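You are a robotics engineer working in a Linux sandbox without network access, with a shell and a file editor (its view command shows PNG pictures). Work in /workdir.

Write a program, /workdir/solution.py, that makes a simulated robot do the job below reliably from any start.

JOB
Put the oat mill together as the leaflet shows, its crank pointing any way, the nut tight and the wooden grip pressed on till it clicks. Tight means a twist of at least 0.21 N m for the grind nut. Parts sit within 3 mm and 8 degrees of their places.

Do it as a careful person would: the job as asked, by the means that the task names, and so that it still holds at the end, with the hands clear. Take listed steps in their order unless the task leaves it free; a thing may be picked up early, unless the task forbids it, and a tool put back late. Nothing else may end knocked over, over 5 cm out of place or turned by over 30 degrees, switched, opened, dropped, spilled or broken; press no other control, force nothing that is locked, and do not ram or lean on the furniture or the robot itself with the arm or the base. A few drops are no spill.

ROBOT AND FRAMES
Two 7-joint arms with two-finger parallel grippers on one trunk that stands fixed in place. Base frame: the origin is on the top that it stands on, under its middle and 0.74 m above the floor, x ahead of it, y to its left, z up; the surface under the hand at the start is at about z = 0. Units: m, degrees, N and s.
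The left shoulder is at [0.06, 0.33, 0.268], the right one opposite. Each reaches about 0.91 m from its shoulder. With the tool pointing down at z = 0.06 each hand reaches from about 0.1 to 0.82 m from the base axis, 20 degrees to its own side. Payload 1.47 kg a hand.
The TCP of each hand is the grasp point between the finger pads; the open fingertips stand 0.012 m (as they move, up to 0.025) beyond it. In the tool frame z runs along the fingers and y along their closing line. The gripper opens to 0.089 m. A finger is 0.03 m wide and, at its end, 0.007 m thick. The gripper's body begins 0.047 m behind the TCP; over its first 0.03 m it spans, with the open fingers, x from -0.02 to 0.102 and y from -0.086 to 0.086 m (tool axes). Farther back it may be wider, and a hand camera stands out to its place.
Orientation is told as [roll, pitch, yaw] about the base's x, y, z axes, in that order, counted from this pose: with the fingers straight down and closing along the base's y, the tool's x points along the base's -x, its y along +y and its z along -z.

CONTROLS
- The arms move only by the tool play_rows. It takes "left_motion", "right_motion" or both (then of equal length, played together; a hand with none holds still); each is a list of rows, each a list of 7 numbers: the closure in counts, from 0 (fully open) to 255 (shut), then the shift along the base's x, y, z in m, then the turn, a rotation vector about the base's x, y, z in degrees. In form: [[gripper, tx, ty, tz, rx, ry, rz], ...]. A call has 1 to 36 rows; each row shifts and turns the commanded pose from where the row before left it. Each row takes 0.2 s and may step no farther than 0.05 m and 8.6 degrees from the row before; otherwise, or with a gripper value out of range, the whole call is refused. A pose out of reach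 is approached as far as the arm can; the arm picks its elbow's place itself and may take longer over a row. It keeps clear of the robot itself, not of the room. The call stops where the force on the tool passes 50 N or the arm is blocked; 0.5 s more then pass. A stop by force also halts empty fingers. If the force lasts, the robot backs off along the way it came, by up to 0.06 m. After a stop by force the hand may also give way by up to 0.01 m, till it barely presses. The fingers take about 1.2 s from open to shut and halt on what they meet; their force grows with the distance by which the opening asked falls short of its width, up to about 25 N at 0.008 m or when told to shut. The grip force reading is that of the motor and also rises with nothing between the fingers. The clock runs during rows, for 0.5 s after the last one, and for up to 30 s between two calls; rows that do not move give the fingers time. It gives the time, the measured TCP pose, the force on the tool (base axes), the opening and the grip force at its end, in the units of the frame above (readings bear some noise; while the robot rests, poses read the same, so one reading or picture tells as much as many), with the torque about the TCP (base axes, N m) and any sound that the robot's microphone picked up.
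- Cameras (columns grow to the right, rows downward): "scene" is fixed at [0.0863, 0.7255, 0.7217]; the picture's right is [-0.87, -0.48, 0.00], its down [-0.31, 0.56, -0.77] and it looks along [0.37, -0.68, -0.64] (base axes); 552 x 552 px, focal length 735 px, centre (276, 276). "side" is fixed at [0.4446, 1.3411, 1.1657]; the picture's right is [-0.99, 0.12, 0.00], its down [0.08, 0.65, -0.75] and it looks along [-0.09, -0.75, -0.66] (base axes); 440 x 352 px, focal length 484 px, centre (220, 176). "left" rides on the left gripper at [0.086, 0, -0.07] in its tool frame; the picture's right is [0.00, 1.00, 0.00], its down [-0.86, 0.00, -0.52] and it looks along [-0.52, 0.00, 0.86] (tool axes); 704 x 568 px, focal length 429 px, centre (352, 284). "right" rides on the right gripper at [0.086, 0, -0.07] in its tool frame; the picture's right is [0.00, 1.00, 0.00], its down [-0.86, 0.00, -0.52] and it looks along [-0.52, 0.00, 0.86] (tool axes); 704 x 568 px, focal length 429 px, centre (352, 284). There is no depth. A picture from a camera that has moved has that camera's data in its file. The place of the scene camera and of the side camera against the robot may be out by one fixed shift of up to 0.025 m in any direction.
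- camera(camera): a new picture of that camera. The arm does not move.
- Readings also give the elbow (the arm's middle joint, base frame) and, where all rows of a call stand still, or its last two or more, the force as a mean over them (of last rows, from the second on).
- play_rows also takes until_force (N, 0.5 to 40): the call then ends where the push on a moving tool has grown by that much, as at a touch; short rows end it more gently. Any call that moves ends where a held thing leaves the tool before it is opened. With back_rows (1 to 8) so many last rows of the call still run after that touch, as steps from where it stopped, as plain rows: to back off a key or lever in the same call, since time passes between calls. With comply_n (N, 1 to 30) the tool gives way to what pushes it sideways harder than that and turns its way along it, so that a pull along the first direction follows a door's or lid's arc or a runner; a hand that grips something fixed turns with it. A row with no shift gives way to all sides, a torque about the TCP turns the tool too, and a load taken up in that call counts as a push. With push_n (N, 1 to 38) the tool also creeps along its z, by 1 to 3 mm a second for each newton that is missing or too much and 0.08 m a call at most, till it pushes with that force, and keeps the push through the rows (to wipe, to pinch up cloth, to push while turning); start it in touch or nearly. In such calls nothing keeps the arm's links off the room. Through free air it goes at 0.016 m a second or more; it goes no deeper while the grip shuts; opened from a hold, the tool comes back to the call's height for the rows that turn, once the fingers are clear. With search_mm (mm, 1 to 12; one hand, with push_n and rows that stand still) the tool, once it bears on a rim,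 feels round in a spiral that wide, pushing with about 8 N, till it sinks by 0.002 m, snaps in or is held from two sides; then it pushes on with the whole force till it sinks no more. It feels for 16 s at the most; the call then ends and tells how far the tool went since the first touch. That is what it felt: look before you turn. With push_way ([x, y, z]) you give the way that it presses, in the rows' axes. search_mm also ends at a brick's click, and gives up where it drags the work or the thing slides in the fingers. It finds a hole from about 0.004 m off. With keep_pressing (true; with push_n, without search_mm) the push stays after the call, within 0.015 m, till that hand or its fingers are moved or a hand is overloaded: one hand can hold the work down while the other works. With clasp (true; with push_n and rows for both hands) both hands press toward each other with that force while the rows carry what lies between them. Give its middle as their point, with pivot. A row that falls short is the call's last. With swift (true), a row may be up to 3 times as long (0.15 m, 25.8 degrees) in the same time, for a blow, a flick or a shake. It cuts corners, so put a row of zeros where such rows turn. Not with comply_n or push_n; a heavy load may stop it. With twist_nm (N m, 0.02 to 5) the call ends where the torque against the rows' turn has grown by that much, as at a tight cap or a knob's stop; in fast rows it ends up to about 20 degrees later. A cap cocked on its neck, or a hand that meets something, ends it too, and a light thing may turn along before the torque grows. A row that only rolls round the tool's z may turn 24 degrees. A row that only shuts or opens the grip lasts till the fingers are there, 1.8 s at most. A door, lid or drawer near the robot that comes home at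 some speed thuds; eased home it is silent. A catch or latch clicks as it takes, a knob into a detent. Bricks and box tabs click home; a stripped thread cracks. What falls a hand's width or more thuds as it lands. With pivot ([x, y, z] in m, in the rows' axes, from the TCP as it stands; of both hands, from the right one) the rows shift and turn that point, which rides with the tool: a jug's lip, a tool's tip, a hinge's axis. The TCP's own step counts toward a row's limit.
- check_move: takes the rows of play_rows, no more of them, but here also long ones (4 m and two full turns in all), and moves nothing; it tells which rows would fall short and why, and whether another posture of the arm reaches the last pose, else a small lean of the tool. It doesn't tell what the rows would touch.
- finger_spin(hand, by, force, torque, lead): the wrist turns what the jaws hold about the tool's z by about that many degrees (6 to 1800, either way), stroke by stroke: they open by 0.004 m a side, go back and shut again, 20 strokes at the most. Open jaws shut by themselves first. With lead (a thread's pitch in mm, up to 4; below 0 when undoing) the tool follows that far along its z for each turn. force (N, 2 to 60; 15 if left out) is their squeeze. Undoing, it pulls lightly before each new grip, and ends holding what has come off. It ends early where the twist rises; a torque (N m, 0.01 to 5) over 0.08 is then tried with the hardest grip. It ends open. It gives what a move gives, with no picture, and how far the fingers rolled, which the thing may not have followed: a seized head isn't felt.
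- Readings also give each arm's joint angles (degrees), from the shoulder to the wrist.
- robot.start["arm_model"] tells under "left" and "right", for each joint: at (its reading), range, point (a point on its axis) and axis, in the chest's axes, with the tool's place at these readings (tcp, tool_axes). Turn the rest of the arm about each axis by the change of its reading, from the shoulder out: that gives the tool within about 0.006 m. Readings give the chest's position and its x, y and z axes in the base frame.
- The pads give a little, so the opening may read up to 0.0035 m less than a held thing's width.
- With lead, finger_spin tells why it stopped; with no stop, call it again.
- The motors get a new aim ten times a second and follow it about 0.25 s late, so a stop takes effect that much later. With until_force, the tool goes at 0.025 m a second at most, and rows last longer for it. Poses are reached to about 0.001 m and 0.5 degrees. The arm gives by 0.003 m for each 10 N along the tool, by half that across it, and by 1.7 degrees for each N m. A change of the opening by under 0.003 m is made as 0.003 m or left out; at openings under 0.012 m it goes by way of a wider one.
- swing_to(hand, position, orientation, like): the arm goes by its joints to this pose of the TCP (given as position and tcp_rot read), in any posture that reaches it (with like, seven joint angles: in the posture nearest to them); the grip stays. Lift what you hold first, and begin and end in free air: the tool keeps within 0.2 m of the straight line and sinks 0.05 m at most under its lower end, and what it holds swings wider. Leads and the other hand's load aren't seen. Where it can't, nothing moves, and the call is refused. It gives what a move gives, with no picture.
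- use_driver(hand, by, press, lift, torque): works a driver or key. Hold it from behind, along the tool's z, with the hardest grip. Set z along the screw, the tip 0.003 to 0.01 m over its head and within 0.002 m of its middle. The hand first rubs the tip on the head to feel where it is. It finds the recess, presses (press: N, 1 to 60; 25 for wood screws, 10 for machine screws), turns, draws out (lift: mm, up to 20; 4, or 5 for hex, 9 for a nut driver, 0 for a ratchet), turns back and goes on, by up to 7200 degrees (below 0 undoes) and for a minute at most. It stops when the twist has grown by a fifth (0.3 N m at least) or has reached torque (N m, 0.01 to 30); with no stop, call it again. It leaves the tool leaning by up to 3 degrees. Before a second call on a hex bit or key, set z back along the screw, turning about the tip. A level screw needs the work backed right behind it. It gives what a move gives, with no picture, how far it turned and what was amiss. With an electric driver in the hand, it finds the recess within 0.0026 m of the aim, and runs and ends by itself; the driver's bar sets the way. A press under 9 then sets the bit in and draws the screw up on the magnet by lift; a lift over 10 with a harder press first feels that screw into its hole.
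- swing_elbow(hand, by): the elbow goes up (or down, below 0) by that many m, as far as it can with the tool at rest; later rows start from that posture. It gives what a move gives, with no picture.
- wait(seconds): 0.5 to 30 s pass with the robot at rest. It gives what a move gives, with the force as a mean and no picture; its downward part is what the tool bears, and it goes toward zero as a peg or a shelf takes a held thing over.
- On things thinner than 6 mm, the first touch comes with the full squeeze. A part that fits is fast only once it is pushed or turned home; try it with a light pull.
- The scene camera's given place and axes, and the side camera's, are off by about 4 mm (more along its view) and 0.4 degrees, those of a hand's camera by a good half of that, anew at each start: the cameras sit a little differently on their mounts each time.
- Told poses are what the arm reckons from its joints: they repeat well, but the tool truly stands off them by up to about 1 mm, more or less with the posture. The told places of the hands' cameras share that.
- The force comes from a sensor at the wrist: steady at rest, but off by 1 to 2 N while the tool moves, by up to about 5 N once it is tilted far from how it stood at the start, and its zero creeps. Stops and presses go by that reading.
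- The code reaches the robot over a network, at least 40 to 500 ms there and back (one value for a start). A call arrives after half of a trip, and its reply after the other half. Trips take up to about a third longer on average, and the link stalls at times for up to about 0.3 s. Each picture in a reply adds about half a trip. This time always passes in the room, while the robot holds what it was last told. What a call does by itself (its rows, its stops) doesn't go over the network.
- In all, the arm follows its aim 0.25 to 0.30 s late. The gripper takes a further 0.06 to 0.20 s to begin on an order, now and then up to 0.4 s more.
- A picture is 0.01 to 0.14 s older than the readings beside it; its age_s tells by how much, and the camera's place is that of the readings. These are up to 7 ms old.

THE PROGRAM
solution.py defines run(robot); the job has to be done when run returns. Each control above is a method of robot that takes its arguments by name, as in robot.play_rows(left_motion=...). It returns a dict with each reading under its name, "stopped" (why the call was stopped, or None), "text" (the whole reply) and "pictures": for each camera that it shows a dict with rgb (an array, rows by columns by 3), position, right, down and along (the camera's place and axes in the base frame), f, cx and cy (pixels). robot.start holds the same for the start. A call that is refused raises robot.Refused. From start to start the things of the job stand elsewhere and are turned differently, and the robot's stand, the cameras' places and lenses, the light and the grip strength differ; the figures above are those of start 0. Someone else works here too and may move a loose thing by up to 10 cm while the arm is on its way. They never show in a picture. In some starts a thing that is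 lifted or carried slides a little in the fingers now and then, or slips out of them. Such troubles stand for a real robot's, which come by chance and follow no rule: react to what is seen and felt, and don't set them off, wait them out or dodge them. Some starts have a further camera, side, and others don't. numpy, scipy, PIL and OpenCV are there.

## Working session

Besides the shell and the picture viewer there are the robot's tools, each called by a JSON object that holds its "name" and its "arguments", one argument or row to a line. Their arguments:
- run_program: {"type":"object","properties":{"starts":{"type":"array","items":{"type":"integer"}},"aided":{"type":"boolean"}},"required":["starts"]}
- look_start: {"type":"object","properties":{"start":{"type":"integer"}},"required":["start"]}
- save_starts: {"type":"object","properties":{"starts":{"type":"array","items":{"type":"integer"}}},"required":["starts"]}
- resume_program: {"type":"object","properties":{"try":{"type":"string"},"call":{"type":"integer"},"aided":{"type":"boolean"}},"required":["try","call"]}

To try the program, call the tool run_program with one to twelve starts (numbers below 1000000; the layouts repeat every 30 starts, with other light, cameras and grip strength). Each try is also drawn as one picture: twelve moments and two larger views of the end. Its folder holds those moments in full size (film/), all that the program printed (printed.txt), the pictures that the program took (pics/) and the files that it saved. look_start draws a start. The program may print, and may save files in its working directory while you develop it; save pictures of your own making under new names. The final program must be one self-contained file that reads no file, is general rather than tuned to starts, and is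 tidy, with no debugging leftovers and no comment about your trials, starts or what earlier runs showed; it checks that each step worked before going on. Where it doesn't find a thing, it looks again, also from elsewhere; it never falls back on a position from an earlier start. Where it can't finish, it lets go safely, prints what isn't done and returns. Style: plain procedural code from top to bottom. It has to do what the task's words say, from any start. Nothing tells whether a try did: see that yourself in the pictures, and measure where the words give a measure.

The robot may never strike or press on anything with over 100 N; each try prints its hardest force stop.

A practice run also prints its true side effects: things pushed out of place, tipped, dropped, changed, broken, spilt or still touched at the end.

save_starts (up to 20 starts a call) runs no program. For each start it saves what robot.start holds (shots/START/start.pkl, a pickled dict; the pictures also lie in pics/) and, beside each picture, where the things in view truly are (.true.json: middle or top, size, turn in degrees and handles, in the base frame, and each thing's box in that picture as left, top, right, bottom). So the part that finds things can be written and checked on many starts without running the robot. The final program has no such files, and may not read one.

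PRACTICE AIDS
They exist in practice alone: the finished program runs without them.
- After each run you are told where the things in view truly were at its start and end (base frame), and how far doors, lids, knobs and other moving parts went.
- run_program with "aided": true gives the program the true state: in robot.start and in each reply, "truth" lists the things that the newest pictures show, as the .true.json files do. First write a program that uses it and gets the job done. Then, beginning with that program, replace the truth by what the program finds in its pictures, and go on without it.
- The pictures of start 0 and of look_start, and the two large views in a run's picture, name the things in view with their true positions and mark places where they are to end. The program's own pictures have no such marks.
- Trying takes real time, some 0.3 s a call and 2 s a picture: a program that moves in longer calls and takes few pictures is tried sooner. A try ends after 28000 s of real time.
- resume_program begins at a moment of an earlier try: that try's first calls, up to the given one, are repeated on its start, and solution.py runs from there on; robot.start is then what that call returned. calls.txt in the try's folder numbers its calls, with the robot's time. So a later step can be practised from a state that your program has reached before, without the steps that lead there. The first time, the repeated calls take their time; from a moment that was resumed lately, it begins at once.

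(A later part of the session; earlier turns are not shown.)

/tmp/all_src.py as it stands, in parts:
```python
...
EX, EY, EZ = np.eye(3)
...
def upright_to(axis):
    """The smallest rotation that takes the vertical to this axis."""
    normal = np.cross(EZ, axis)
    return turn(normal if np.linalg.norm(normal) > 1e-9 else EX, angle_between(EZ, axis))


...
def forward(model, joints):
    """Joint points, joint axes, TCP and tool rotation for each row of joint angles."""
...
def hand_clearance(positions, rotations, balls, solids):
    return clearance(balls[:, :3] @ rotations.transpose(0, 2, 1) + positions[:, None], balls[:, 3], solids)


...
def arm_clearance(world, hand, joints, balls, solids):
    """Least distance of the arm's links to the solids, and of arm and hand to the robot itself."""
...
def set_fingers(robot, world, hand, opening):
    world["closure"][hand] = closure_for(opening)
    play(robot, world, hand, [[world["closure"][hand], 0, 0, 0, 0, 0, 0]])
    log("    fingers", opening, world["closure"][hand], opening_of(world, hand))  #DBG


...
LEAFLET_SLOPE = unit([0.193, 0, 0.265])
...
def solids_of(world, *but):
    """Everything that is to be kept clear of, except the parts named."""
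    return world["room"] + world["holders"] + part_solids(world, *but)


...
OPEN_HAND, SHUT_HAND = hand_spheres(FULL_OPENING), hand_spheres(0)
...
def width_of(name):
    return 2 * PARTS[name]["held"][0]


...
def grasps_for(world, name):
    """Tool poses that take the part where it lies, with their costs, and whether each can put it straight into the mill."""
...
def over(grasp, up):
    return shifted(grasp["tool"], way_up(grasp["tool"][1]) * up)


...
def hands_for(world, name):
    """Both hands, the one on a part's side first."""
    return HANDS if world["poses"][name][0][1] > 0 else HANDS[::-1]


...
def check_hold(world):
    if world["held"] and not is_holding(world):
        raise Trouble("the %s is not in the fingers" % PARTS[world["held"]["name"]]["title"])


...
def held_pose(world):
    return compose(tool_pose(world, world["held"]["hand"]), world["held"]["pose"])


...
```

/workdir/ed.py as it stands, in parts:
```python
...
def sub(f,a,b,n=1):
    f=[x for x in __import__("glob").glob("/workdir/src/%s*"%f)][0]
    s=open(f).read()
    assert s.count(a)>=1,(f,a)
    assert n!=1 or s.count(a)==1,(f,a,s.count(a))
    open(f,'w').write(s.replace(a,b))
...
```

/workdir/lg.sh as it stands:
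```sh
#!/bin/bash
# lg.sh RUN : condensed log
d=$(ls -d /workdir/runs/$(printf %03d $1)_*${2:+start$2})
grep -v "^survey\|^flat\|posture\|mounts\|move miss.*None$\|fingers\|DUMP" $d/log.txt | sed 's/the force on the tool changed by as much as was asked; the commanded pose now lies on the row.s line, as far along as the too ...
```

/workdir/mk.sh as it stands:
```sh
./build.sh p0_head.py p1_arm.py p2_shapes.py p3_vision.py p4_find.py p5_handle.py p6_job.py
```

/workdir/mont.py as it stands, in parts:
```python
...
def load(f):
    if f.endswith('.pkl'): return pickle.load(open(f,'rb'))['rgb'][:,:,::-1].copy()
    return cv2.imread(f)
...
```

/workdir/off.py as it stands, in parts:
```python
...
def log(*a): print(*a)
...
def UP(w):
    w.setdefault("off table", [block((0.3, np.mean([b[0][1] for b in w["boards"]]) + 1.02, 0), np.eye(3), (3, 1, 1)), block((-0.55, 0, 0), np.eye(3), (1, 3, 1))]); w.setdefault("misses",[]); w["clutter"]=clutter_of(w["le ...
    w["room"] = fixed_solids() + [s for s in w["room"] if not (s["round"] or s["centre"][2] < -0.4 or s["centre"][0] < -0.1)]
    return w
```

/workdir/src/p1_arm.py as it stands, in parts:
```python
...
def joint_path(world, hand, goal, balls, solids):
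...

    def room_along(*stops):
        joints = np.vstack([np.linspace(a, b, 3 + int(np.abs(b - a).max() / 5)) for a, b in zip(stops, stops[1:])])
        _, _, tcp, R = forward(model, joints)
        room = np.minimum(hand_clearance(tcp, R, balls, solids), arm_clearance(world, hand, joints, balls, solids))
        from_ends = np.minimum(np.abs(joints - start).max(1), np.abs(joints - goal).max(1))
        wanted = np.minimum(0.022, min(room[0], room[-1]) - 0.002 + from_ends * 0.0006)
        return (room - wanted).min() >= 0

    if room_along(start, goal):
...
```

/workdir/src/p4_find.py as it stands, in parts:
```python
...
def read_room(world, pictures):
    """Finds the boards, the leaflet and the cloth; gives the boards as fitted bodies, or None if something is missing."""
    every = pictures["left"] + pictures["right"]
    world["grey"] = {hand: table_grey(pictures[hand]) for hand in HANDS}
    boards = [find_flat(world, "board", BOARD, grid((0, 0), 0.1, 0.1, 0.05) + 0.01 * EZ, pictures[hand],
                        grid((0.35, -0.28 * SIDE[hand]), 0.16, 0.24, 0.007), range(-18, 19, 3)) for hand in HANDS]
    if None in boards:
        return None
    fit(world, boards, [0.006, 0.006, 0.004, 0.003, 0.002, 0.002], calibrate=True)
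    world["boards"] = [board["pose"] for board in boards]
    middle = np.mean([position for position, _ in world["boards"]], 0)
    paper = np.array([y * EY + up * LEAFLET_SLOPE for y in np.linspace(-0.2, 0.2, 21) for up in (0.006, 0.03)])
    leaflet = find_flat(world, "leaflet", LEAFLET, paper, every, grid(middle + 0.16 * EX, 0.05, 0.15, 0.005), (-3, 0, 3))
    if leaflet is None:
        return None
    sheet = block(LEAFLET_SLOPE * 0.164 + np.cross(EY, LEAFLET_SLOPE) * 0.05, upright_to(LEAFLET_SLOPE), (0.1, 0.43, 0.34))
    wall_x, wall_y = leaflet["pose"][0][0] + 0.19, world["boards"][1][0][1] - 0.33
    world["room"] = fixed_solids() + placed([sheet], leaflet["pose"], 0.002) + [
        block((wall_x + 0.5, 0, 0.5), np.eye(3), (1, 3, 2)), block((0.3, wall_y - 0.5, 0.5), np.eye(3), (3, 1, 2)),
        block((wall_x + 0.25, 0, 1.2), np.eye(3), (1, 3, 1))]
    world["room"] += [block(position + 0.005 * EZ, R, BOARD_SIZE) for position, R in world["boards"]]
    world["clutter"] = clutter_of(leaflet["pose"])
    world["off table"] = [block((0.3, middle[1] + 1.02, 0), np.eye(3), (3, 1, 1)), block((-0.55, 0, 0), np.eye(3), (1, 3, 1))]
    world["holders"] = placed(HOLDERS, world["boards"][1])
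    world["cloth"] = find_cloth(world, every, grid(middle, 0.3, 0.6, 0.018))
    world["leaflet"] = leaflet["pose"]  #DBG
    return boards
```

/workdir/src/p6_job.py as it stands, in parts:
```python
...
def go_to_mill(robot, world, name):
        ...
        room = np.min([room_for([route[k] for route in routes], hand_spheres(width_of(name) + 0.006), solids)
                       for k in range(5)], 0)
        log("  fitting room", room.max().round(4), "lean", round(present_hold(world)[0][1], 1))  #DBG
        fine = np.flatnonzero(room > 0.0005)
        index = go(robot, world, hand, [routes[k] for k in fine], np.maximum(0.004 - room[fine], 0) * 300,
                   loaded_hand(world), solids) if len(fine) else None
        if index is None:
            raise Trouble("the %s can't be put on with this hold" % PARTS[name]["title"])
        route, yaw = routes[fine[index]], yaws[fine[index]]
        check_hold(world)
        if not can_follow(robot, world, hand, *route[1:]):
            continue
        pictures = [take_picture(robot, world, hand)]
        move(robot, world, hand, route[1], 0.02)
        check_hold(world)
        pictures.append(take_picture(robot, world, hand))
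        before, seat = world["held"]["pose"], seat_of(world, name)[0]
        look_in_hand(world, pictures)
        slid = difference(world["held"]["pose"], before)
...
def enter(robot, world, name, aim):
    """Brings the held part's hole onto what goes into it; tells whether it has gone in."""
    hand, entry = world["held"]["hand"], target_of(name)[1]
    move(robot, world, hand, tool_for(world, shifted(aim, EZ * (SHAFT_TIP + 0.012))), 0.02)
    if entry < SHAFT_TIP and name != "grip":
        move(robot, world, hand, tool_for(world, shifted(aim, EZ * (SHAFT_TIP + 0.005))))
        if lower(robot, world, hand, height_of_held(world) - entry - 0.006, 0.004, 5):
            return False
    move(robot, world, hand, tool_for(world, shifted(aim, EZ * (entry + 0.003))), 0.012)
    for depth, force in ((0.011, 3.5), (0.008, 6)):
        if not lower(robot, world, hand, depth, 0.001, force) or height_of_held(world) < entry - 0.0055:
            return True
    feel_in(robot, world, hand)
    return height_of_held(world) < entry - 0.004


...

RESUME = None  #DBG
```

```bash
cd /workdir && cat > e7.py <<'E'
from ed import *
sub('p4','''np.cross(EY, LEAFLET_SLOPE) * 0.05, upright_to(LEAFLET_SLOPE), (0.1, 0.43, 0.34))''','''np.cross(EY, LEAFLET_SLOPE) * 0.1, upright_to(LEAFLET_SLOPE), (0.2, 0.43, 0.34))''')
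sub('p1','''    def room_along(*stops):
        joints = np.vstack([np.linspace(a, b, 3 + int(np.abs(b - a).max() / 5)) for a, b in zip(stops, stops[1:])])
        _, _, tcp, R = forward(model, joints)
        room = np.minimum(hand_clearance(tcp, R, balls, solids), arm_clearance(world, hand, joints, balls, solids))
        from_ends = np.minimum(np.abs(joints - start).max(1), np.abs(joints - goal).max(1))
        wanted = np.minimum(0.022, min(room[0], room[-1]) - 0.002 + from_ends * 0.0006)
        return (room - wanted).min() >= 0
''','''    def keeps_clear(stops, spacing, groups):
        joints = np.vstack([np.linspace(a, b, 3 + int(np.abs(b - a).max() / spacing)) for a, b in zip(stops, stops[1:])])
        _, _, tcp, R = forward(model, joints)
        room = np.array([hand_clearance(tcp, R, balls, group) for group in groups] +
                        [arm_clearance(world, hand, joints, balls, solids)])
        wanted = np.minimum(room[:, :1] + np.abs(joints - start).max(1) * 0.0006,
                            room[:, -1:] + np.abs(joints - goal).max(1) * 0.0006)
        return np.all(room >= np.minimum(0.022, wanted - 0.002))

    def room_along(*stops):
        return keeps_clear(stops, 6, [solids]) and keeps_clear(stops, 2, [[solid] for solid in solids])
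''')
# practice hook: drop parts on purpose
sub('p5','''    check_hold(world)
    world["false leads"].pop(name, None)''','''    drop_hook(robot, world, 0)  #DBG
    check_hold(world)
    world["false leads"].pop(name, None)''')
sub('p6','''        route, yaw = routes[fine[index]], yaws[fine[index]]
''','''        route, yaw = routes[fine[index]], yaws[fine[index]]
        drop_hook(robot, world, 2)  #DBG
''')
sub('p1','''                return False
    return True


def plan(''','''                return False
            drop_hook(robot, world, 1)  #DBG
    return True


def plan(''')
s=open('src/p6_job.py').read()
s=s.replace('RESUME = None  #DBG','''RESUME = None  #DBG
DROPS = None  #DBG
def drop_hook(robot, world, moment):  #DBG
    if not DROPS or not world["held"]: return  #DBG
    if "drops" not in world:  #DBG
        rng = np.random.default_rng(int(abs(np.sum(world["poses"]["stand"][0])) * 1e7) + DROPS[0])  #DBG
        world["drops"] = {n: int(rng.choice(DROPS[3])) for n in rng.choice(DROPS[2], DROPS[1], replace=False)}; log("DROPS", world["drops"])  #DBG
    name, hand = world["held"]["name"], world["held"]["hand"]  #DBG
    if world["drops"].get(name) == moment:  #DBG
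        del world["drops"][name]; log("DROP", name, moment, held_pose(world)[0]); print("test drop", name, moment)  #DBG
        set_fingers(robot, world, hand, width_of(name) + 0.012); set_fingers(robot, world, hand, 0)  #DBG''')
open('src/p6_job.py','w').write(s)
E
python3 e7.py && ./mk.sh && cat > t_e.py <<'E'
exec(open('off.py').read())
import time
drop_hook=lambda *a:None
for r in ('030_start17','030_start28','030_start19'):
  for name in ('pan','sleeve','collar'):
    w=UP(pickle.load(open('runs/%s/world_%s.pkl'%(r,name),'rb')))
    grasps=grasps_for(w,name)
    if not grasps: continue
    routes = [[over(grasp, up) for up in (0.085, 0.04, 0)] for grasp in grasps]
    hand=hands_for(w,name)[0]
    t=time.time();p=plan(w,hand,routes,np.array([g['cost'] for g in grasps]),OPEN_HAND,solids_of(w));print(r,name,time.time()-t)
E
python3 t_e.py
```

```text
  posture left 3.61 3.23 [ 29. -22.   8. 161. -47.  46. 116.] path 1
030_start17 pan 0.20119714736938477
  posture right 0.6 0.4 [-34. -23.  13. 150.   6.  53.  64.] path 3
030_start17 sleeve 0.2512502670288086
  posture right 13.92 13.51 [  3. -25. -29. 160.  -9.  84.  -9.] path 3
030_start17 collar 0.16551828384399414
  posture left 3.49 3.22 [ 27. -13.  -9. 154. -60.  39. 111.] path 1
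030_start28 pan 0.21773338317871094
  posture right 0.61 0.39 [-21. -16.  11. 144.   4.  51.  77.] path 1
030_start28 sleeve 0.2342383861541748
  posture right 9.47 6.08 [  80.  -17.  -24.  159.  155.  -50. -129.] path 3
030_start28 collar 0.2622718811035156
  posture left 3.63 3.23 [ -1.  -6.  25. 146. -53.  39. 111.] path 1
030_start19 pan 0.22983360290527344
  posture right 0.64 0.4 [-11.  -4.  -4. 133.  -0.  51.  74.] path 1
030_start19 sleeve 0.21758294105529785
```

```bash
cd /workdir && ./mk.sh && echo 'DROPS = (1, 3, ORDER, (0, 1, 1, 2))' >> solution.py
```

```text
(no output)
```

{"name": "run_program", "arguments": {
  "starts": [16,18,20,23,24,25,29,13],
  "aided": true
}}

```text
start 16: the program ran to its end; ended at 1164 s after 477 calls; force stops 0; side effects: none; picture: runs/031_start16/film.png
truly, at the start (base frame, m): mill stand middle [0.292, -0.116, 0.085], turned -99.0 degrees; flour pan middle [0.422, 0.228, 0.023], turned 76.0 degrees; grey bed stone middle [0.21, 0.135, 0.016], turned -138.0 degrees; square drive sleeve middle [0.418, -0.445, 0.044], turned -90.0 degrees; beige runner stone middle [0.262, 0.238, 0.021], turned -15.0 degrees; copper hopper middle [0.327, -0.34, 0.026], turned 13.0 degrees; black crank middle [0.418, -0.324, 0.033], turned -90.0 degrees; white collar middle [0.203, -0.424, 0.005], turned -2.0 degrees; grind nut middle [0.247, -0.32, 0.018], turned -113.0 degrees; wooden grip middle [0.427, -0.487, 0.023], turned -151.0 degrees; oat mill leaflet middle [0.582, -0.119, 0.133], turned -90.0 degrees; parts board middle [0.343, -0.375, 0.013], turned -90.0 degrees; parts board middle [0.343, 0.175, 0.005], turned -90.0 degrees
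truly, at the end (base frame, m): mill stand middle [0.292, -0.116, 0.085], turned -99.0 degrees; flour pan middle [0.292, -0.115, 0.031], turned 31.0 degrees; grey bed stone middle [0.292, -0.116, 0.065], turned -79.0 degrees; square drive sleeve middle [0.257, -0.103, 0.028], turned -6.0 degrees; beige runner stone middle [0.262, 0.238, 0.021], turned -15.0 degrees; copper hopper middle [0.327, -0.34, 0.026], turned 13.0 degrees; black crank middle [0.418, -0.324, 0.033], turned -90.0 degrees; white collar middle [0.203, -0.424, 0.005], turned -2.0 degrees; grind nut middle [0.247, -0.32, 0.018], turned -113.0 degrees; wooden grip middle [0.423, -0.484, 0.023], turned 141.0 degrees
test drop sleeve 2
Mishap: the square drive sleeve is not in the fingers
Mishap: the fingers can't get round the square drive sleeve
Mishap: the fingers can't get round the square drive sleeve
Mishap: the fingers can't get round the square drive sleeve
Mishap: the fingers can't get round the square drive sleeve
Mishap: the fingers can't get round the square drive sleeve
Mishap: the fingers can't get round the square drive sleeve
Stopped, as the fingers can't get round the square drive sleeve. Not done: square drive sleeve, beige runner stone, copper hopper, black crank, white collar, grind nut, wooden grip.

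start 18: the program ran to its end; ended at 1748 s after 729 calls; force stops 0; side effects: none; picture: runs/031_start18/film.png
truly, at the start (base frame, m): mill stand middle [0.422, 0.018, 0.085], turned -60.0 degrees; flour pan middle [0.466, 0.388, 0.023], turned -62.0 degrees; grey bed stone middle [0.284, 0.254, 0.019], turned -86.0 degrees; square drive sleeve middle [0.464, -0.363, 0.044], turned -95.0 degrees; beige runner stone middle [0.289, 0.334, 0.021], turned -23.0 degrees; copper hopper middle [0.401, -0.183, 0.026], turned -177.0 degrees; black crank middle [0.473, -0.243, 0.033], turned -95.0 degrees; white collar middle [0.295, -0.247, 0.015], turned 144.0 degrees; grind nut middle [0.258, -0.188, 0.008], turned 46.0 degrees; wooden grip middle [0.401, -0.392, 0.023], turned 80.0 degrees; parts board middle [0.396, 0.295, 0.005], turned -86.0 degrees; parts board middle [0.394, -0.288, 0.013], turned -95.0 degrees; oat mill leaflet middle [0.643, 0.0, 0.133], turned -90.0 degrees
truly, at the end (base frame, m): mill stand middle [0.422, 0.019, 0.085], turned -60.0 degrees; flour pan middle [0.421, 0.018, 0.031], turned -122.0 degrees; grey bed stone middle [0.422, 0.018, 0.065], turned -71.0 degrees; square drive sleeve middle [0.423, 0.019, 0.108], turned -29.0 degrees; beige runner stone middle [0.422, 0.018, 0.085], turned -30.0 degrees; copper hopper middle [0.423, 0.019, 0.112], turned 151.0 degrees; black crank middle [0.408, -0.006, 0.14], turned -120.0 degrees; white collar middle [0.422, 0.018, 0.148], turned 150.0 degrees; grind nut middle [0.422, 0.019, 0.16], turned -110.0 degrees; wooden grip middle [0.39, -0.038, 0.151], turned -172.0 degrees
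test drop hopper 1
Mishap: the copper hopper is not in the fingers
test drop nut 1
Mishap: the grind nut is not in the fingers
Mishap: the fingers can't get round the grind nut
Mishap: the grind nut is not in the fingers
test drop grip 1
Mishap: the wooden grip is not in the fingers
The oat mill is put together.

start 20: the program ran to its end; ended at 1369 s after 662 calls; force stops 0; side effects: mill hopper was dropped, not set down; mill runner was dropped, not set down; mill pan was dropped, not set down; picture: runs/031_start20/film.png
truly, at the start (base frame, m): mill stand middle [0.408, -0.019, 0.085], turned -116.0 degrees; flour pan middle [0.506, 0.298, 0.023], turned 92.0 degrees; grey bed stone middle [0.323, 0.205, 0.019], turned -90.0 degrees; square drive sleeve middle [0.46, -0.33, 0.044], turned -90.0 degrees; beige runner stone middle [0.289, 0.309, 0.021], turned -94.0 degrees; copper hopper middle [0.384, -0.18, 0.026], turned 25.0 degrees; black crank middle [0.459, -0.209, 0.033], turned -90.0 degrees; white collar middle [0.304, -0.304, 0.015], turned -84.0 degrees; grind nut middle [0.252, -0.228, 0.009], turned -67.0 degrees; wooden grip middle [0.372, -0.292, 0.023], turned 143.0 degrees; parts board middle [0.393, 0.275, 0.005], turned -90.0 degrees; parts board middle [0.384, -0.261, 0.013], turned -90.0 degrees; oat mill leaflet middle [0.646, -0.048, 0.133], turned -90.0 degrees; teal washcloth middle [0.355, -0.48, 0.023], its own corners [[0.35, -0.489, 0.003], [0.463, -0.502, 0.005], [0.404, -0.533, 0.036], [0.226, -0.507, 0.003]], 26% lying open
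truly, at the end (base frame, m): mill stand middle [0.408, -0.019, 0.085], turned -116.0 degrees; flour pan middle [0.407, -0.02, 0.031], turned 83.0 degrees; grey bed stone middle [0.407, -0.019, 0.065], turned -136.0 degrees; square drive sleeve middle [0.408, -0.019, 0.108], turned -16.0 degrees; beige runner stone middle [0.407, -0.019, 0.085], turned -105.0 degrees; copper hopper middle [0.408, -0.018, 0.112], turned -106.0 degrees; black crank middle [0.4, -0.046, 0.14], turned -106.0 degrees; white collar middle [0.408, -0.019, 0.148], turned -70.0 degrees; grind nut middle [0.408, -0.019, 0.16], turned 111.0 degrees; wooden grip middle [0.39, -0.082, 0.151], turned 71.0 degrees
test drop pan 1
Mishap: the flour pan is not in the fingers
Mishap: the square drive sleeve is not in the fingers
test drop runner 2
Mishap: the beige runner stone is not in the fingers
test drop hopper 1
Mishap: the copper hopper is not in the fingers
Mishap: the wooden grip is not in the fingers
Mishap: the wooden grip is not in the fingers
The oat mill is put together.

start 23: the program ran to its end; ended at 1087 s after 480 calls; force stops 0; side effects: none; picture: runs/031_start23/film.png
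truly, at the start (base frame, m): mill stand middle [0.325, -0.162, 0.085], turned 100.0 degrees; flour pan middle [0.385, 0.223, 0.023], turned -151.0 degrees; grey bed stone middle [0.236, 0.183, 0.019], turned -66.0 degrees; square drive sleeve middle [0.42, -0.483, 0.044], turned -90.0 degrees; beige runner stone middle [0.205, 0.103, 0.016], turned 177.0 degrees; copper hopper middle [0.335, -0.335, 0.026], turned -121.0 degrees; black crank middle [0.42, -0.362, 0.033], turned -90.0 degrees; white collar middle [0.153, -0.399, 0.005], turned -16.0 degrees; grind nut middle [0.259, -0.379, 0.018], turned -94.0 degrees; wooden grip middle [0.299, -0.496, 0.023], turned 28.0 degrees; oat mill leaflet middle [0.595, -0.052, 0.133], turned -91.0 degrees; teal washcloth middle [0.305, -0.63, 0.023], its own corners [[0.3, -0.639, 0.003], [0.413, -0.652, 0.005], [0.354, -0.683, 0.036], [0.176, -0.657, 0.003]], 26% lying open; parts board middle [0.354, 0.133, 0.005], turned -91.0 degrees; parts board middle [0.345, -0.413, 0.013], turned -90.0 degrees
truly, at the end (base frame, m): mill stand middle [0.325, -0.162, 0.085], turned 100.0 degrees; flour pan middle [0.325, -0.163, 0.031], turned 135.0 degrees; grey bed stone middle [0.325, -0.163, 0.065], turned -27.0 degrees; square drive sleeve middle [0.325, -0.163, 0.108], turned -29.0 degrees; beige runner stone middle [0.325, -0.162, 0.085], turned -29.0 degrees; copper hopper middle [0.326, -0.163, 0.112], turned -29.0 degrees; black crank middle [0.351, -0.177, 0.14], turned -29.0 degrees; white collar middle [0.325, -0.162, 0.148], turned 34.0 degrees; grind nut middle [0.325, -0.162, 0.16], turned 19.0 degrees; wooden grip middle [0.383, -0.195, 0.151], turned 144.0 degrees
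test drop pan 0
Mishap: the flour pan is not in the fingers
test drop bed 1
Mishap: the grey bed stone is not in the fingers
Mishap: the grey bed stone is not in the fingers
test drop runner 2
Mishap: the beige runner stone is not in the fingers
The oat mill is put together.

start 24: the program ran to its end; ended at 921 s after 444 calls; force stops 0; side effects: none; picture: runs/031_start24/film.png
truly, at the start (base frame, m): mill stand middle [0.404, 0.142, 0.085], turned -107.0 degrees; flour pan middle [0.484, 0.431, 0.023], turned -166.0 degrees; grey bed stone middle [0.323, 0.305, 0.019], turned -90.0 degrees; square drive sleeve middle [0.468, -0.245, 0.044], turned -90.0 degrees; beige runner stone middle [0.24, 0.329, 0.011], turned 29.0 degrees; copper hopper middle [0.394, -0.146, 0.026], turned -116.0 degrees; black crank middle [0.468, -0.124, 0.033], turned -90.0 degrees; white collar middle [0.161, -0.128, 0.005], turned -118.0 degrees; grind nut middle [0.234, -0.194, 0.008], turned 23.0 degrees; wooden grip middle [0.42, -0.281, 0.023], turned 134.0 degrees; parts board middle [0.393, 0.375, 0.005], turned -90.0 degrees; oat mill leaflet middle [0.633, 0.095, 0.133], turned -91.0 degrees; parts board middle [0.393, -0.175, 0.013], turned -90.0 degrees
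truly, at the end (base frame, m): mill stand middle [0.404, 0.142, 0.085], turned -107.0 degrees; flour pan middle [0.404, 0.142, 0.031], turned 135.0 degrees; grey bed stone middle [0.404, 0.142, 0.065], turned 162.0 degrees; square drive sleeve middle [0.365, 0.137, 0.072], turned -42.0 degrees; beige runner stone middle [0.24, 0.329, 0.011], turned 29.0 degrees; copper hopper middle [0.394, -0.146, 0.026], turned -116.0 degrees; black crank middle [0.468, -0.124, 0.033], turned -90.0 degrees; white collar middle [0.161, -0.128, 0.005], turned -118.0 degrees; grind nut middle [0.234, -0.194, 0.008], turned 23.0 degrees; wooden grip middle [0.423, -0.277, 0.023], turned 65.0 degrees
test drop bed 1
Mishap: the grey bed stone is not in the fingers
test drop sleeve 2
Mishap: the square drive sleeve is not in the fingers
Mishap: the fingers can't get round the square drive sleeve
Mishap: the fingers can't get round the square drive sleeve
Mishap: the fingers can't get round the square drive sleeve
Mishap: the fingers can't get round the square drive sleeve
Mishap: the fingers can't get round the square drive sleeve
Mishap: the fingers can't get round the square drive sleeve
Stopped, as the fingers can't get round the square drive sleeve. Not done: square drive sleeve, beige runner stone, copper hopper, black crank, white collar, grind nut, wooden grip.

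start 25: the program ran to its end; ended at 1197 s after 525 calls; force stops 0; side effects: none; picture: runs/031_start25/film.png
truly, at the start (base frame, m): mill stand middle [0.412, 0.129, 0.085], turned -179.0 degrees; flour pan middle [0.401, 0.465, 0.023], turned -140.0 degrees; grey bed stone middle [0.311, 0.328, 0.019], turned -95.0 degrees; square drive sleeve middle [0.479, -0.252, 0.044], turned -88.0 degrees; beige runner stone middle [0.234, 0.394, 0.011], turned -70.0 degrees; copper hopper middle [0.397, -0.183, 0.026], turned -177.0 degrees; black crank middle [0.475, -0.131, 0.033], turned -88.0 degrees; white collar middle [0.308, -0.159, 0.015], turned 128.0 degrees; grind nut middle [0.246, -0.193, 0.008], turned -99.0 degrees; wooden grip middle [0.328, -0.292, 0.023], turned 145.0 degrees; oat mill leaflet middle [0.645, 0.101, 0.133], turned -91.0 degrees; parts board middle [0.402, -0.185, 0.013], turned -88.0 degrees; parts board middle [0.388, 0.391, 0.005], turned -95.0 degrees; teal washcloth middle [0.355, -0.38, 0.023], its own corners [[0.35, -0.389, 0.003], [0.463, -0.402, 0.005], [0.404, -0.433, 0.036], [0.226, -0.407, 0.003]], 26% lying open
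truly, at the end (base frame, m): mill stand middle [0.412, 0.129, 0.085], turned -179.0 degrees; flour pan middle [0.413, 0.129, 0.031], turned 162.0 degrees; grey bed stone middle [0.413, 0.129, 0.065], turned 149.0 degrees; square drive sleeve middle [0.413, 0.129, 0.108], turned -32.0 degrees; beige runner stone middle [0.413, 0.13, 0.085], turned 150.0 degrees; copper hopper middle [0.413, 0.13, 0.112], turned 148.0 degrees; black crank middle [0.397, 0.105, 0.14], turned -122.0 degrees; white collar middle [0.413, 0.129, 0.148], turned 172.0 degrees; grind nut middle [0.412, 0.129, 0.16], turned 139.0 degrees; wooden grip middle [0.378, 0.074, 0.151], turned -49.0 degrees
test drop bed 2
Mishap: the grey bed stone is not in the fingers
test drop collar 1
Mishap: the white collar is not in the fingers
Mishap: the white collar can't be put on with this hold
test drop grip 1
Mishap: the wooden grip is not in the fingers
The oat mill is put together.

start 29: the program ran to its end; ended at 1045 s after 481 calls; force stops 0; side effects: none; picture: runs/031_start29/film.png
truly, at the start (base frame, m): mill stand middle [0.361, -0.097, 0.085], turned 109.0 degrees; flour pan middle [0.471, 0.221, 0.023], turned 69.0 degrees; grey bed stone middle [0.237, 0.172, 0.009], turned 12.0 degrees; square drive sleeve middle [0.468, -0.445, 0.044], turned -90.0 degrees; beige runner stone middle [0.322, 0.21, 0.021], turned -100.0 degrees; copper hopper middle [0.404, -0.454, 0.026], turned 3.0 degrees; black crank middle [0.468, -0.324, 0.033], turned -90.0 degrees; white collar middle [0.194, -0.331, 0.005], turned 133.0 degrees; grind nut middle [0.265, -0.316, 0.013], turned -142.0 degrees; wooden grip middle [0.299, -0.427, 0.023], turned -35.0 degrees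; parts board middle [0.393, -0.375, 0.013], turned -90.0 degrees; oat mill leaflet middle [0.653, -0.095, 0.133], turned -90.0 degrees; parts board middle [0.39, 0.168, 0.005], turned -100.0 degrees; teal washcloth middle [0.355, -0.58, 0.023], its own corners [[0.35, -0.589, 0.003], [0.463, -0.602, 0.005], [0.404, -0.633, 0.036], [0.226, -0.607, 0.003]], 26% lying open
truly, at the end (base frame, m): mill stand middle [0.361, -0.097, 0.085], turned 109.0 degrees; flour pan middle [0.36, -0.096, 0.031], turned -59.0 degrees; grey bed stone middle [0.361, -0.097, 0.065], turned 71.0 degrees; square drive sleeve middle [0.361, -0.096, 0.107], turned -31.0 degrees; beige runner stone middle [0.361, -0.096, 0.085], turned -119.0 degrees; copper hopper middle [0.36, -0.096, 0.112], turned 60.0 degrees; black crank middle [0.346, -0.12, 0.14], turned -121.0 degrees; white collar middle [0.36, -0.097, 0.148], turned -85.0 degrees; grind nut middle [0.361, -0.097, 0.16], turned -23.0 degrees; wooden grip middle [0.326, -0.152, 0.151], turned -112.0 degrees
test drop pan 2
Mishap: the flour pan is not in the fingers
test drop hopper 1
Mishap: the copper hopper is not in the fingers
test drop collar 2
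Mishap: the white collar is not in the fingers
The oat mill is put together.

start 13: the program ran to its end; ended at 4861 s after 1922 calls; force stops 0; side effects: mill runner on the floor; picture: runs/031_start13/film.png
truly, at the start (base frame, m): mill stand middle [0.343, -0.068, 0.085], turned -96.0 degrees; flour pan middle [0.434, 0.266, 0.023], turned -123.0 degrees; grey bed stone middle [0.223, 0.138, 0.019], turned 47.0 degrees; square drive sleeve middle [0.418, -0.395, 0.044], turned -90.0 degrees; beige runner stone middle [0.214, 0.249, 0.018], turned -138.0 degrees; copper hopper middle [0.27, -0.235, 0.026], turned 78.0 degrees; black crank middle [0.418, -0.274, 0.033], turned -90.0 degrees; white collar middle [0.257, -0.369, 0.015], turned -116.0 degrees; grind nut middle [0.191, -0.296, 0.008], turned -121.0 degrees; wooden grip middle [0.369, -0.304, 0.023], turned -116.0 degrees; oat mill leaflet middle [0.587, -0.044, 0.133], turned -90.0 degrees; parts board middle [0.345, 0.223, 0.005], turned -94.0 degrees; parts board middle [0.343, -0.325, 0.013], turned -90.0 degrees; teal washcloth middle [0.305, -0.53, 0.023], its own corners [[0.3, -0.539, 0.003], [0.413, -0.552, 0.005], [0.354, -0.583, 0.036], [0.176, -0.557, 0.003]], 26% lying open
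truly, at the end (base frame, m): mill stand middle [0.342, -0.057, 0.085], turned -97.0 degrees; flour pan middle [0.342, -0.056, 0.031], turned 180.0 degrees; grey bed stone middle [0.343, -0.057, 0.065], turned 34.0 degrees; square drive sleeve middle [0.343, -0.057, 0.108], turned 63.0 degrees; beige runner stone middle [-1.537, -0.676, -0.712], turned 22.0 degrees; copper hopper middle [0.343, -0.057, 0.09], turned -27.0 degrees; black crank middle [0.418, -0.274, 0.033], turned -90.0 degrees; white collar middle [0.257, -0.369, 0.015], turned -116.0 degrees; grind nut middle [0.191, -0.296, 0.008], turned -121.0 degrees; wooden grip middle [0.363, -0.304, 0.023], turned 176.0 degrees
test drop pan 0
Mishap: the flour pan is not in the fingers
test drop runner 2
Mishap: the beige runner stone is not in the fingers
Mishap: the beige runner stone is not in the fingers
test drop hopper 1
Mishap: the copper hopper is not in the fingers
Mishap: the fingers can't get round the copper hopper
Mishap: the fingers can't get round the copper hopper
Mishap: the fingers can't get round the copper hopper
Mishap: the fingers can't get round the copper hopper
Mishap: the fingers can't get round the copper hopper
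Mishap: the fingers can't get round the copper hopper
Stopped, as the fingers can't get round the copper hopper. Not done: copper hopper, black crank, white collar, grind nut, wooden grip.
```

```bash
cd /workdir && ./mk.sh && F="picture\|lower\|in hand\|fitting room\|on shaft\|  mill"; for s in 16 24; do echo "#### $s"; W=190 ./lg.sh 31 $s | sed -n '/DROP sleeve/,$p' | grep -v "$F" | head -22; done; echo "#### 13"; W=190 ./lg.sh 31 13 | sed -n '/DROP runner/,/===== hopper/p' | grep -v "picture\|lower\|in hand\|fitting room\|  mill" | cut -c1-170 | awk 'NR<=26{print} {a[NR]=$0} END{print "...",NR; for(i=NR-14;i<=NR;i++)print a[i]}'
```

```text
#### 16
DROP sleeve 2 [ 0.2432 -0.1246 0.1838]
 mill [(0.89, array([-1.1, -0.3, 0. ])), (0.79, array([-1.2, -0.3, 0. ]))]
find again sleeve right 0.37 (array([ 0.436, -0.377, 0.017]), array([-0.27, 0.96, 0. ])) ERR [ 172.7 -234.8 -23. ] tilt 89/110
 mill [(0.43, array([ 1.5, -2. , 0. ])), (0.07, array([95.8, 96.9, -0. ]))]
find again sleeve left 0.37 (array([0.308, 0.29 , 0.017]), array([-0.02, -1. , -0. ])) ERR [ 53.9 366.4 -23. ] tilt 90/110
 mill [(0.87, array([-1.1, 1.5, -0. ])), (0.76, array([-0.6, 2.1, 0. ]))]
find again sleeve right 0.45 (array([ 0.234, -0.138, 0.027]), array([0.52, 0.85, 0. ])) ERR [ -2.1 0.7 -13. ] tilt 89/110
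 mill [(1.0, array([ 1.2, -0.8, 0. ])), (0.92, array([ 1.5, -0.8, -0. ]))]
find again sleeve left 0.49 (array([ 0.268, -0.095, 0.022]), array([-0.15, 0.18, 0.97])) ERR [ 8.7 21.1 14.5] tilt 13/110
 look at sleeve 0.15 [268. -96.7 22.4] [-0.15 0.2 0.97] -179.3 moved 1.2 ERR [ 8.8 20. 14.8] tilt 14/110
 look at sleeve 0.84 [269.2 -83.6 27.1] [-0.46 -0.82 0.35] -154.1 moved 28.5 ERR [-0.2 -1. -1.3] tilt 69/110
 push sleeve [ 0.2685 -0.1607 0.0593] [ 0.253 -0.1339 0.0593] [ 0.1073 0.4569 -0.883 ] 10.556030390062428
 look at sleeve 0.51 [278.8 -70.5 26.1] [-0.45 -0.89 0.03] -27.2 moved 27.5 ERR [-2.2 1.6 -1. ] tilt 88/90
 look at sleeve 0.69 [280.5 -71.6 27. ] [-0.44 -0.9 0. ] -25.9 moved 2.5 ERR [-0.2 0.2 -1. ] tilt 89/90
 look at sleeve 0.76 [ 251.7 -132.2 27. ] [0.44 0.9 0. ] 66.8 moved 3.3 ERR [ 0.5 -0.2 -1. ] tilt 89/90
 look at sleeve 0.73 [ 250. -131.6 27. ] [0.45 0.89 0. ] 87.9 moved 1.6 ERR [-1. 0.3 -1. ] tilt 89/90
 look at sleeve 0.52 [ 249.9 -131.6 27. ] [0.45 0.89 0. ] 75.2 moved 0.0 ERR [-1. 0.3 -1. ] tilt 89/90
 look at sleeve 0.37 [ 247.5 -131.5 27. ] [ 0.48 0.88 -0. ] -99.6 moved 1.5 ERR [-2.4 -0.2 -1. ] tilt 90/90
 mill [(0.9, array([-1.5, 1.4, -0. ])), (0.8, array([-1.5, 1.4, -0. ]))]
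find again sleeve right 0.44 (array([ 0.405, -0.291, 0.017]), array([ 0., -1., -0.])) ERR [ 138.7 -222.7 -11. ] tilt 90/90
 mill [(0.43, array([ 1.2, -1.7, 0. ])), (0.08, array([101.8, 99.1, -0. ]))]
find again sleeve left 0.44 (array([ 0.405, -0.291, 0.017]), array([ 0., -1., -0.])) ERR [ 138.7 -222.7 -11. ] tilt 90/90
#### 24
DROP sleeve 2 [0.3538 0.1329 0.1834]
 mill [(0.83, array([-0.1, -1.1, 0. ])), (0.73, array([-0., -2., -0.]))]
find again sleeve left 0.47 (array([0.339, 0.133, 0.025]), array([ 0.52, -0.02, 0.85])) ERR [ -8.3 -5. -18.3] tilt 31/25
 mill [(0.11, array([0., 0., 0.])), (0.09, array([ 65.3, -111.5, -0. ]))]
find again sleeve right 0.47 (array([0.339, 0.133, 0.025]), array([ 0.52, -0.02, 0.85])) ERR [ -8.3 -5. -18.3] tilt 31/25
 mill [(0.91, array([-0., -0., 0.])), (0.81, array([-0., -0., -0.]))]
find again sleeve left 0.47 (array([ 0.499, -0.059, 0.019]), array([-0.09, -0.98, 0.16])) ERR [ 130.9 -228.5 -47.4] tilt 81/25
 mill [(1.01, array([ 1.6, 0.9, -0. ])), (0.23, array([ -8.7, -30. , -0. ]))]
find again sleeve right 0.5 (array([ 0.457, -0.159, 0.017]), array([0., 1., 0.])) ERR [ 92.5 -262.7 -55. ] tilt 89/25
 look at sleeve 0.66 [ 455.9 -160. 17. ] [ 0. 1. -0.] 180.0 moved 1.8 ERR [ 90.9 -263.5 -55. ] tilt 90/25
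 look at sleeve 0.52 [ 455.6 -160.3 17. ] [-0. 1. -0.] -179.8 moved 0.6 ERR [ 90.4 -263.8 -55. ] tilt 90/25
 look at sleeve 0.35 [ 455.1 -161.9 17. ] [-0. 1. 0.] -179.8 moved 2.1 ERR [ 90. -265.4 -55. ] tilt 89/25
 mill [(0.11, array([0., 0., 0.])), (0.04, array([ 60.6, -111.3, -0. ]))]
find again sleeve right 0.37 (array([ 0.457, -0.151, 0.017]), array([-0.02, 1. , 0. ])) ERR [ 91.6 -254.4 -55. ] tilt 89/25
 mill [(0.83, array([-0.8, -0.8, 0. ])), (0.74, array([-0.8, -0.9, 0. ]))]
find again sleeve left 0.47 (array([0.339, 0.134, 0.025]), array([ 0.53, -0.04, 0.85])) ERR [ -8.6 -4.6 -18.3] tilt 32/25
 mill [(1.0, array([1.1, 1. , 0. ])), (0.21, array([ -8.5, -29.8, -0. ]))]
find again sleeve right 0.47 (array([0.339, 0.134, 0.025]), array([ 0.53, -0.04, 0.85])) ERR [ -8.6 -4.6 -18.3] tilt 32/25
 mill [(0.9, array([-1. , -0.5, -0. ])), (0.8, array([-1. , -0.5, -0. ]))]
find again sleeve left 0.53 (array([ 0.498, -0.058, 0.017]), array([-0., -1., 0.])) ERR [ 132.7 -228.4 -55. ] tilt 89/25
 look at sleeve 0.56 [496.8 -55.4 17. ] [-0.01 -1. 0. ] -90.0 moved 2.8 ERR [ 131.6 -225.9 -55. ] tilt 89/25
 look at sleeve 0.35 [496.6 -55.8 17. ] [-0.01 -1. 0. ] -84.3 moved 0.5 ERR [ 131.2 -226.3 -55. ] tilt 89/25
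#### 13
DROP runner 2 [ 0.3015 -0.1177 0.1845]
 mill [(0.86, array([0.5, 1.5, 0. ])), (0.76, array([0.5, 1.5, 0. ]))]
 on shaft [(0.21, 74.0), (0.21, 74.4)]
find again runner right 0.42 (array([ 0.43 , -0.279, 0.034]), array([0.88, 0. , 0.47])) ERR [1977. 397.4 751.6] tilt 61/90
 mill [(1.04, array([-0.3, -2.7, 0. ])), (0.23, array([ 6.1, 38. , -0. ]))]
 on shaft [(0.0, 74.0), (0.0, 74.0)]
find again runner left 0.42 (array([ 0.43 , -0.279, 0.034]), array([0.88, 0. , 0.47])) ERR [1977. 397.4 751.6] tilt 61/90
 mill [(0.83, array([0.4, 1.8, 0. ])), (0.74, array([ 0.4, 2.7, -0. ]))]
 on shaft [(0.19, 74.0), (0.18, 74.1)]
find again runner right 0.47 (array([0.382, 0.093, 0.023]), array([0.03, 0.84, 0.54])) ERR [1919.5 778.7 741. ] tilt 57/90
 mill [(1.0, array([-0.7, -0.6, -0. ])), (0.9, array([-0.7, -0.6, -0. ]))]
 on shaft [(0.43, 74.1), (0.43, 75.2)]
find again runner left 0.47 (array([0.382, 0.093, 0.023]), array([0.03, 0.84, 0.54])) ERR [1919.5 778.7 741. ] tilt 57/90
 on shaft [(0.0, 74.0), (0.0, 74.0)]
 look at runner 0.65 [413.9 89.4 35.1] [-0.05 -0.87 -0.49] 142.8 moved 38.4 ERR [1950.3 755.9 741.7] tilt 119/90
 on shaft [(0.0, 74.2), (0.0, 74.7)]
 look at runner 0.33 [414.7 90.5 32.9] [-0.05 -0.87 -0.49] 151.6 moved 2.6 ERR [1951.2 756.9 739.5] tilt 119/90
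 on shaft [(0.0, 74.2), (0.0, 74.7)]
 look at runner 0.18 [407.6 75.5 9.8] [0.18 0.3 0.94] 61.4 moved 10.3 ERR [1946.7 754.8 732.1] tilt 20/90
 mill [(1.04, array([-0.1, -2.1, 0. ])), (0.23, array([ 9.5, 41.3, -0. ]))]
 on shaft [(0.0, 74.0), (0.0, 74.0)]
find again runner left 0.37 (array([0.399, 0.146, 0.037]), array([-0.98, 0.18, 0.02])) ERR [1924.8 823.5 749.6] tilt 88/90
 mill [(0.65, array([-0.1, 0.4, 0. ])), (0.76, array([0.5, 3.9, 0. ]))]
 on shaft [(0.21, 74.0), (0.21, 74.1)]
find again runner right 0.41 (array([ 0.43 , -0.279, 0.035]), array([0.88, 0.01, 0.48])) ERR [1977.1 397.4 751.8] tilt 61/90
 mill [(1.0, array([-0.1, -1.3, 0. ])), (0.9, array([-0.1, -3.7, 0. ]))]
... 507
 on shaft [(0.0, 74.3), (0.0, 75.4)]
 look at runner 0.12 [374.6 101.4 20.1] [-0.05 -0.72 0.69] -104.4 moved 7.7 ERR [1911. 769.5 739.7] tilt 46/90
 mill [(1.04, array([-0.2, -2.8, 0. ])), (0.23, array([ 9.2, 38.7, 0. ]))]
 on shaft [(0.0, 74.0), (0.0, 74.0)]
find again runner left 0.39 (array([0.255, 0.155, 0.037]), array([-0.98, 0.18, 0.05])) ERR [1781.5 832.8 749.6] tilt 87/90
 mill [(0.72, array([ 0.2, 0.7, -0. ])), (0.76, array([0.3, 3.6, 0. ]))]
 on shaft [(0.22, 74.0), (0.22, 74.0)]
find again runner right 0.39 (array([0.255, 0.155, 0.037]), array([-0.98, 0.18, 0.05])) ERR [1781.5 832.8 749.6] tilt 87/90
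 mill [(1.01, array([-0.3, -1.3, 0. ])), (0.88, array([-0.3, -3.4, 0. ]))]
 on shaft [(0.41, 74.1), (0.43, 76.5)]
find again runner left 0.41 (array([ 0.343, -0.069, 0.074]), array([ 0., -0., 1.])) ERR [1879.8 607.4 797.1] tilt 0/90
 mill [(0.84, array([0.3, 0.4, 0. ])), (0.74, array([0.3, 0.4, 0. ]))]
 on shaft [(0.21, 74.0), (0.21, 73.9)]
find again runner right 0.41 (array([ 0.343, -0.069, 0.074]), array([ 0., -0., 1.])) ERR [1879.8 607.4 797.1] tilt 0/90
===== hopper t 2880.2
```

```bash
cd /workdir && python3 - <<'E'
import cv2,glob,numpy as np,re,pickle
ims=[]
for s in (16,24):
    L=open('runs/031_start%d/log.txt'%s).read()
    L=L[L.index('DROP sleeve'):]
    ns=[int(x) for x in re.findall(r'picture (\d+)',L)][3:5]
    for n in ns:
        im=cv2.imdecode(pickle.load(open('runs/031_start%d/s%03d.pkl'%(s,n),'rb'))['rgb'],1)[:,:,::-1].copy()
        cv2.putText(im,'%d:%d'%(s,n),(5,25),0,0.8,(0,0,255),2); ims.append(im)
cv2.imwrite('v/a.png',cv2.resize(np.vstack([np.hstack(ims[:2]),np.hstack(ims[2:])]),None,fx=.75,fy=.75,interpolation=cv2.INTER_AREA))
E
```

```text
(no output)
```

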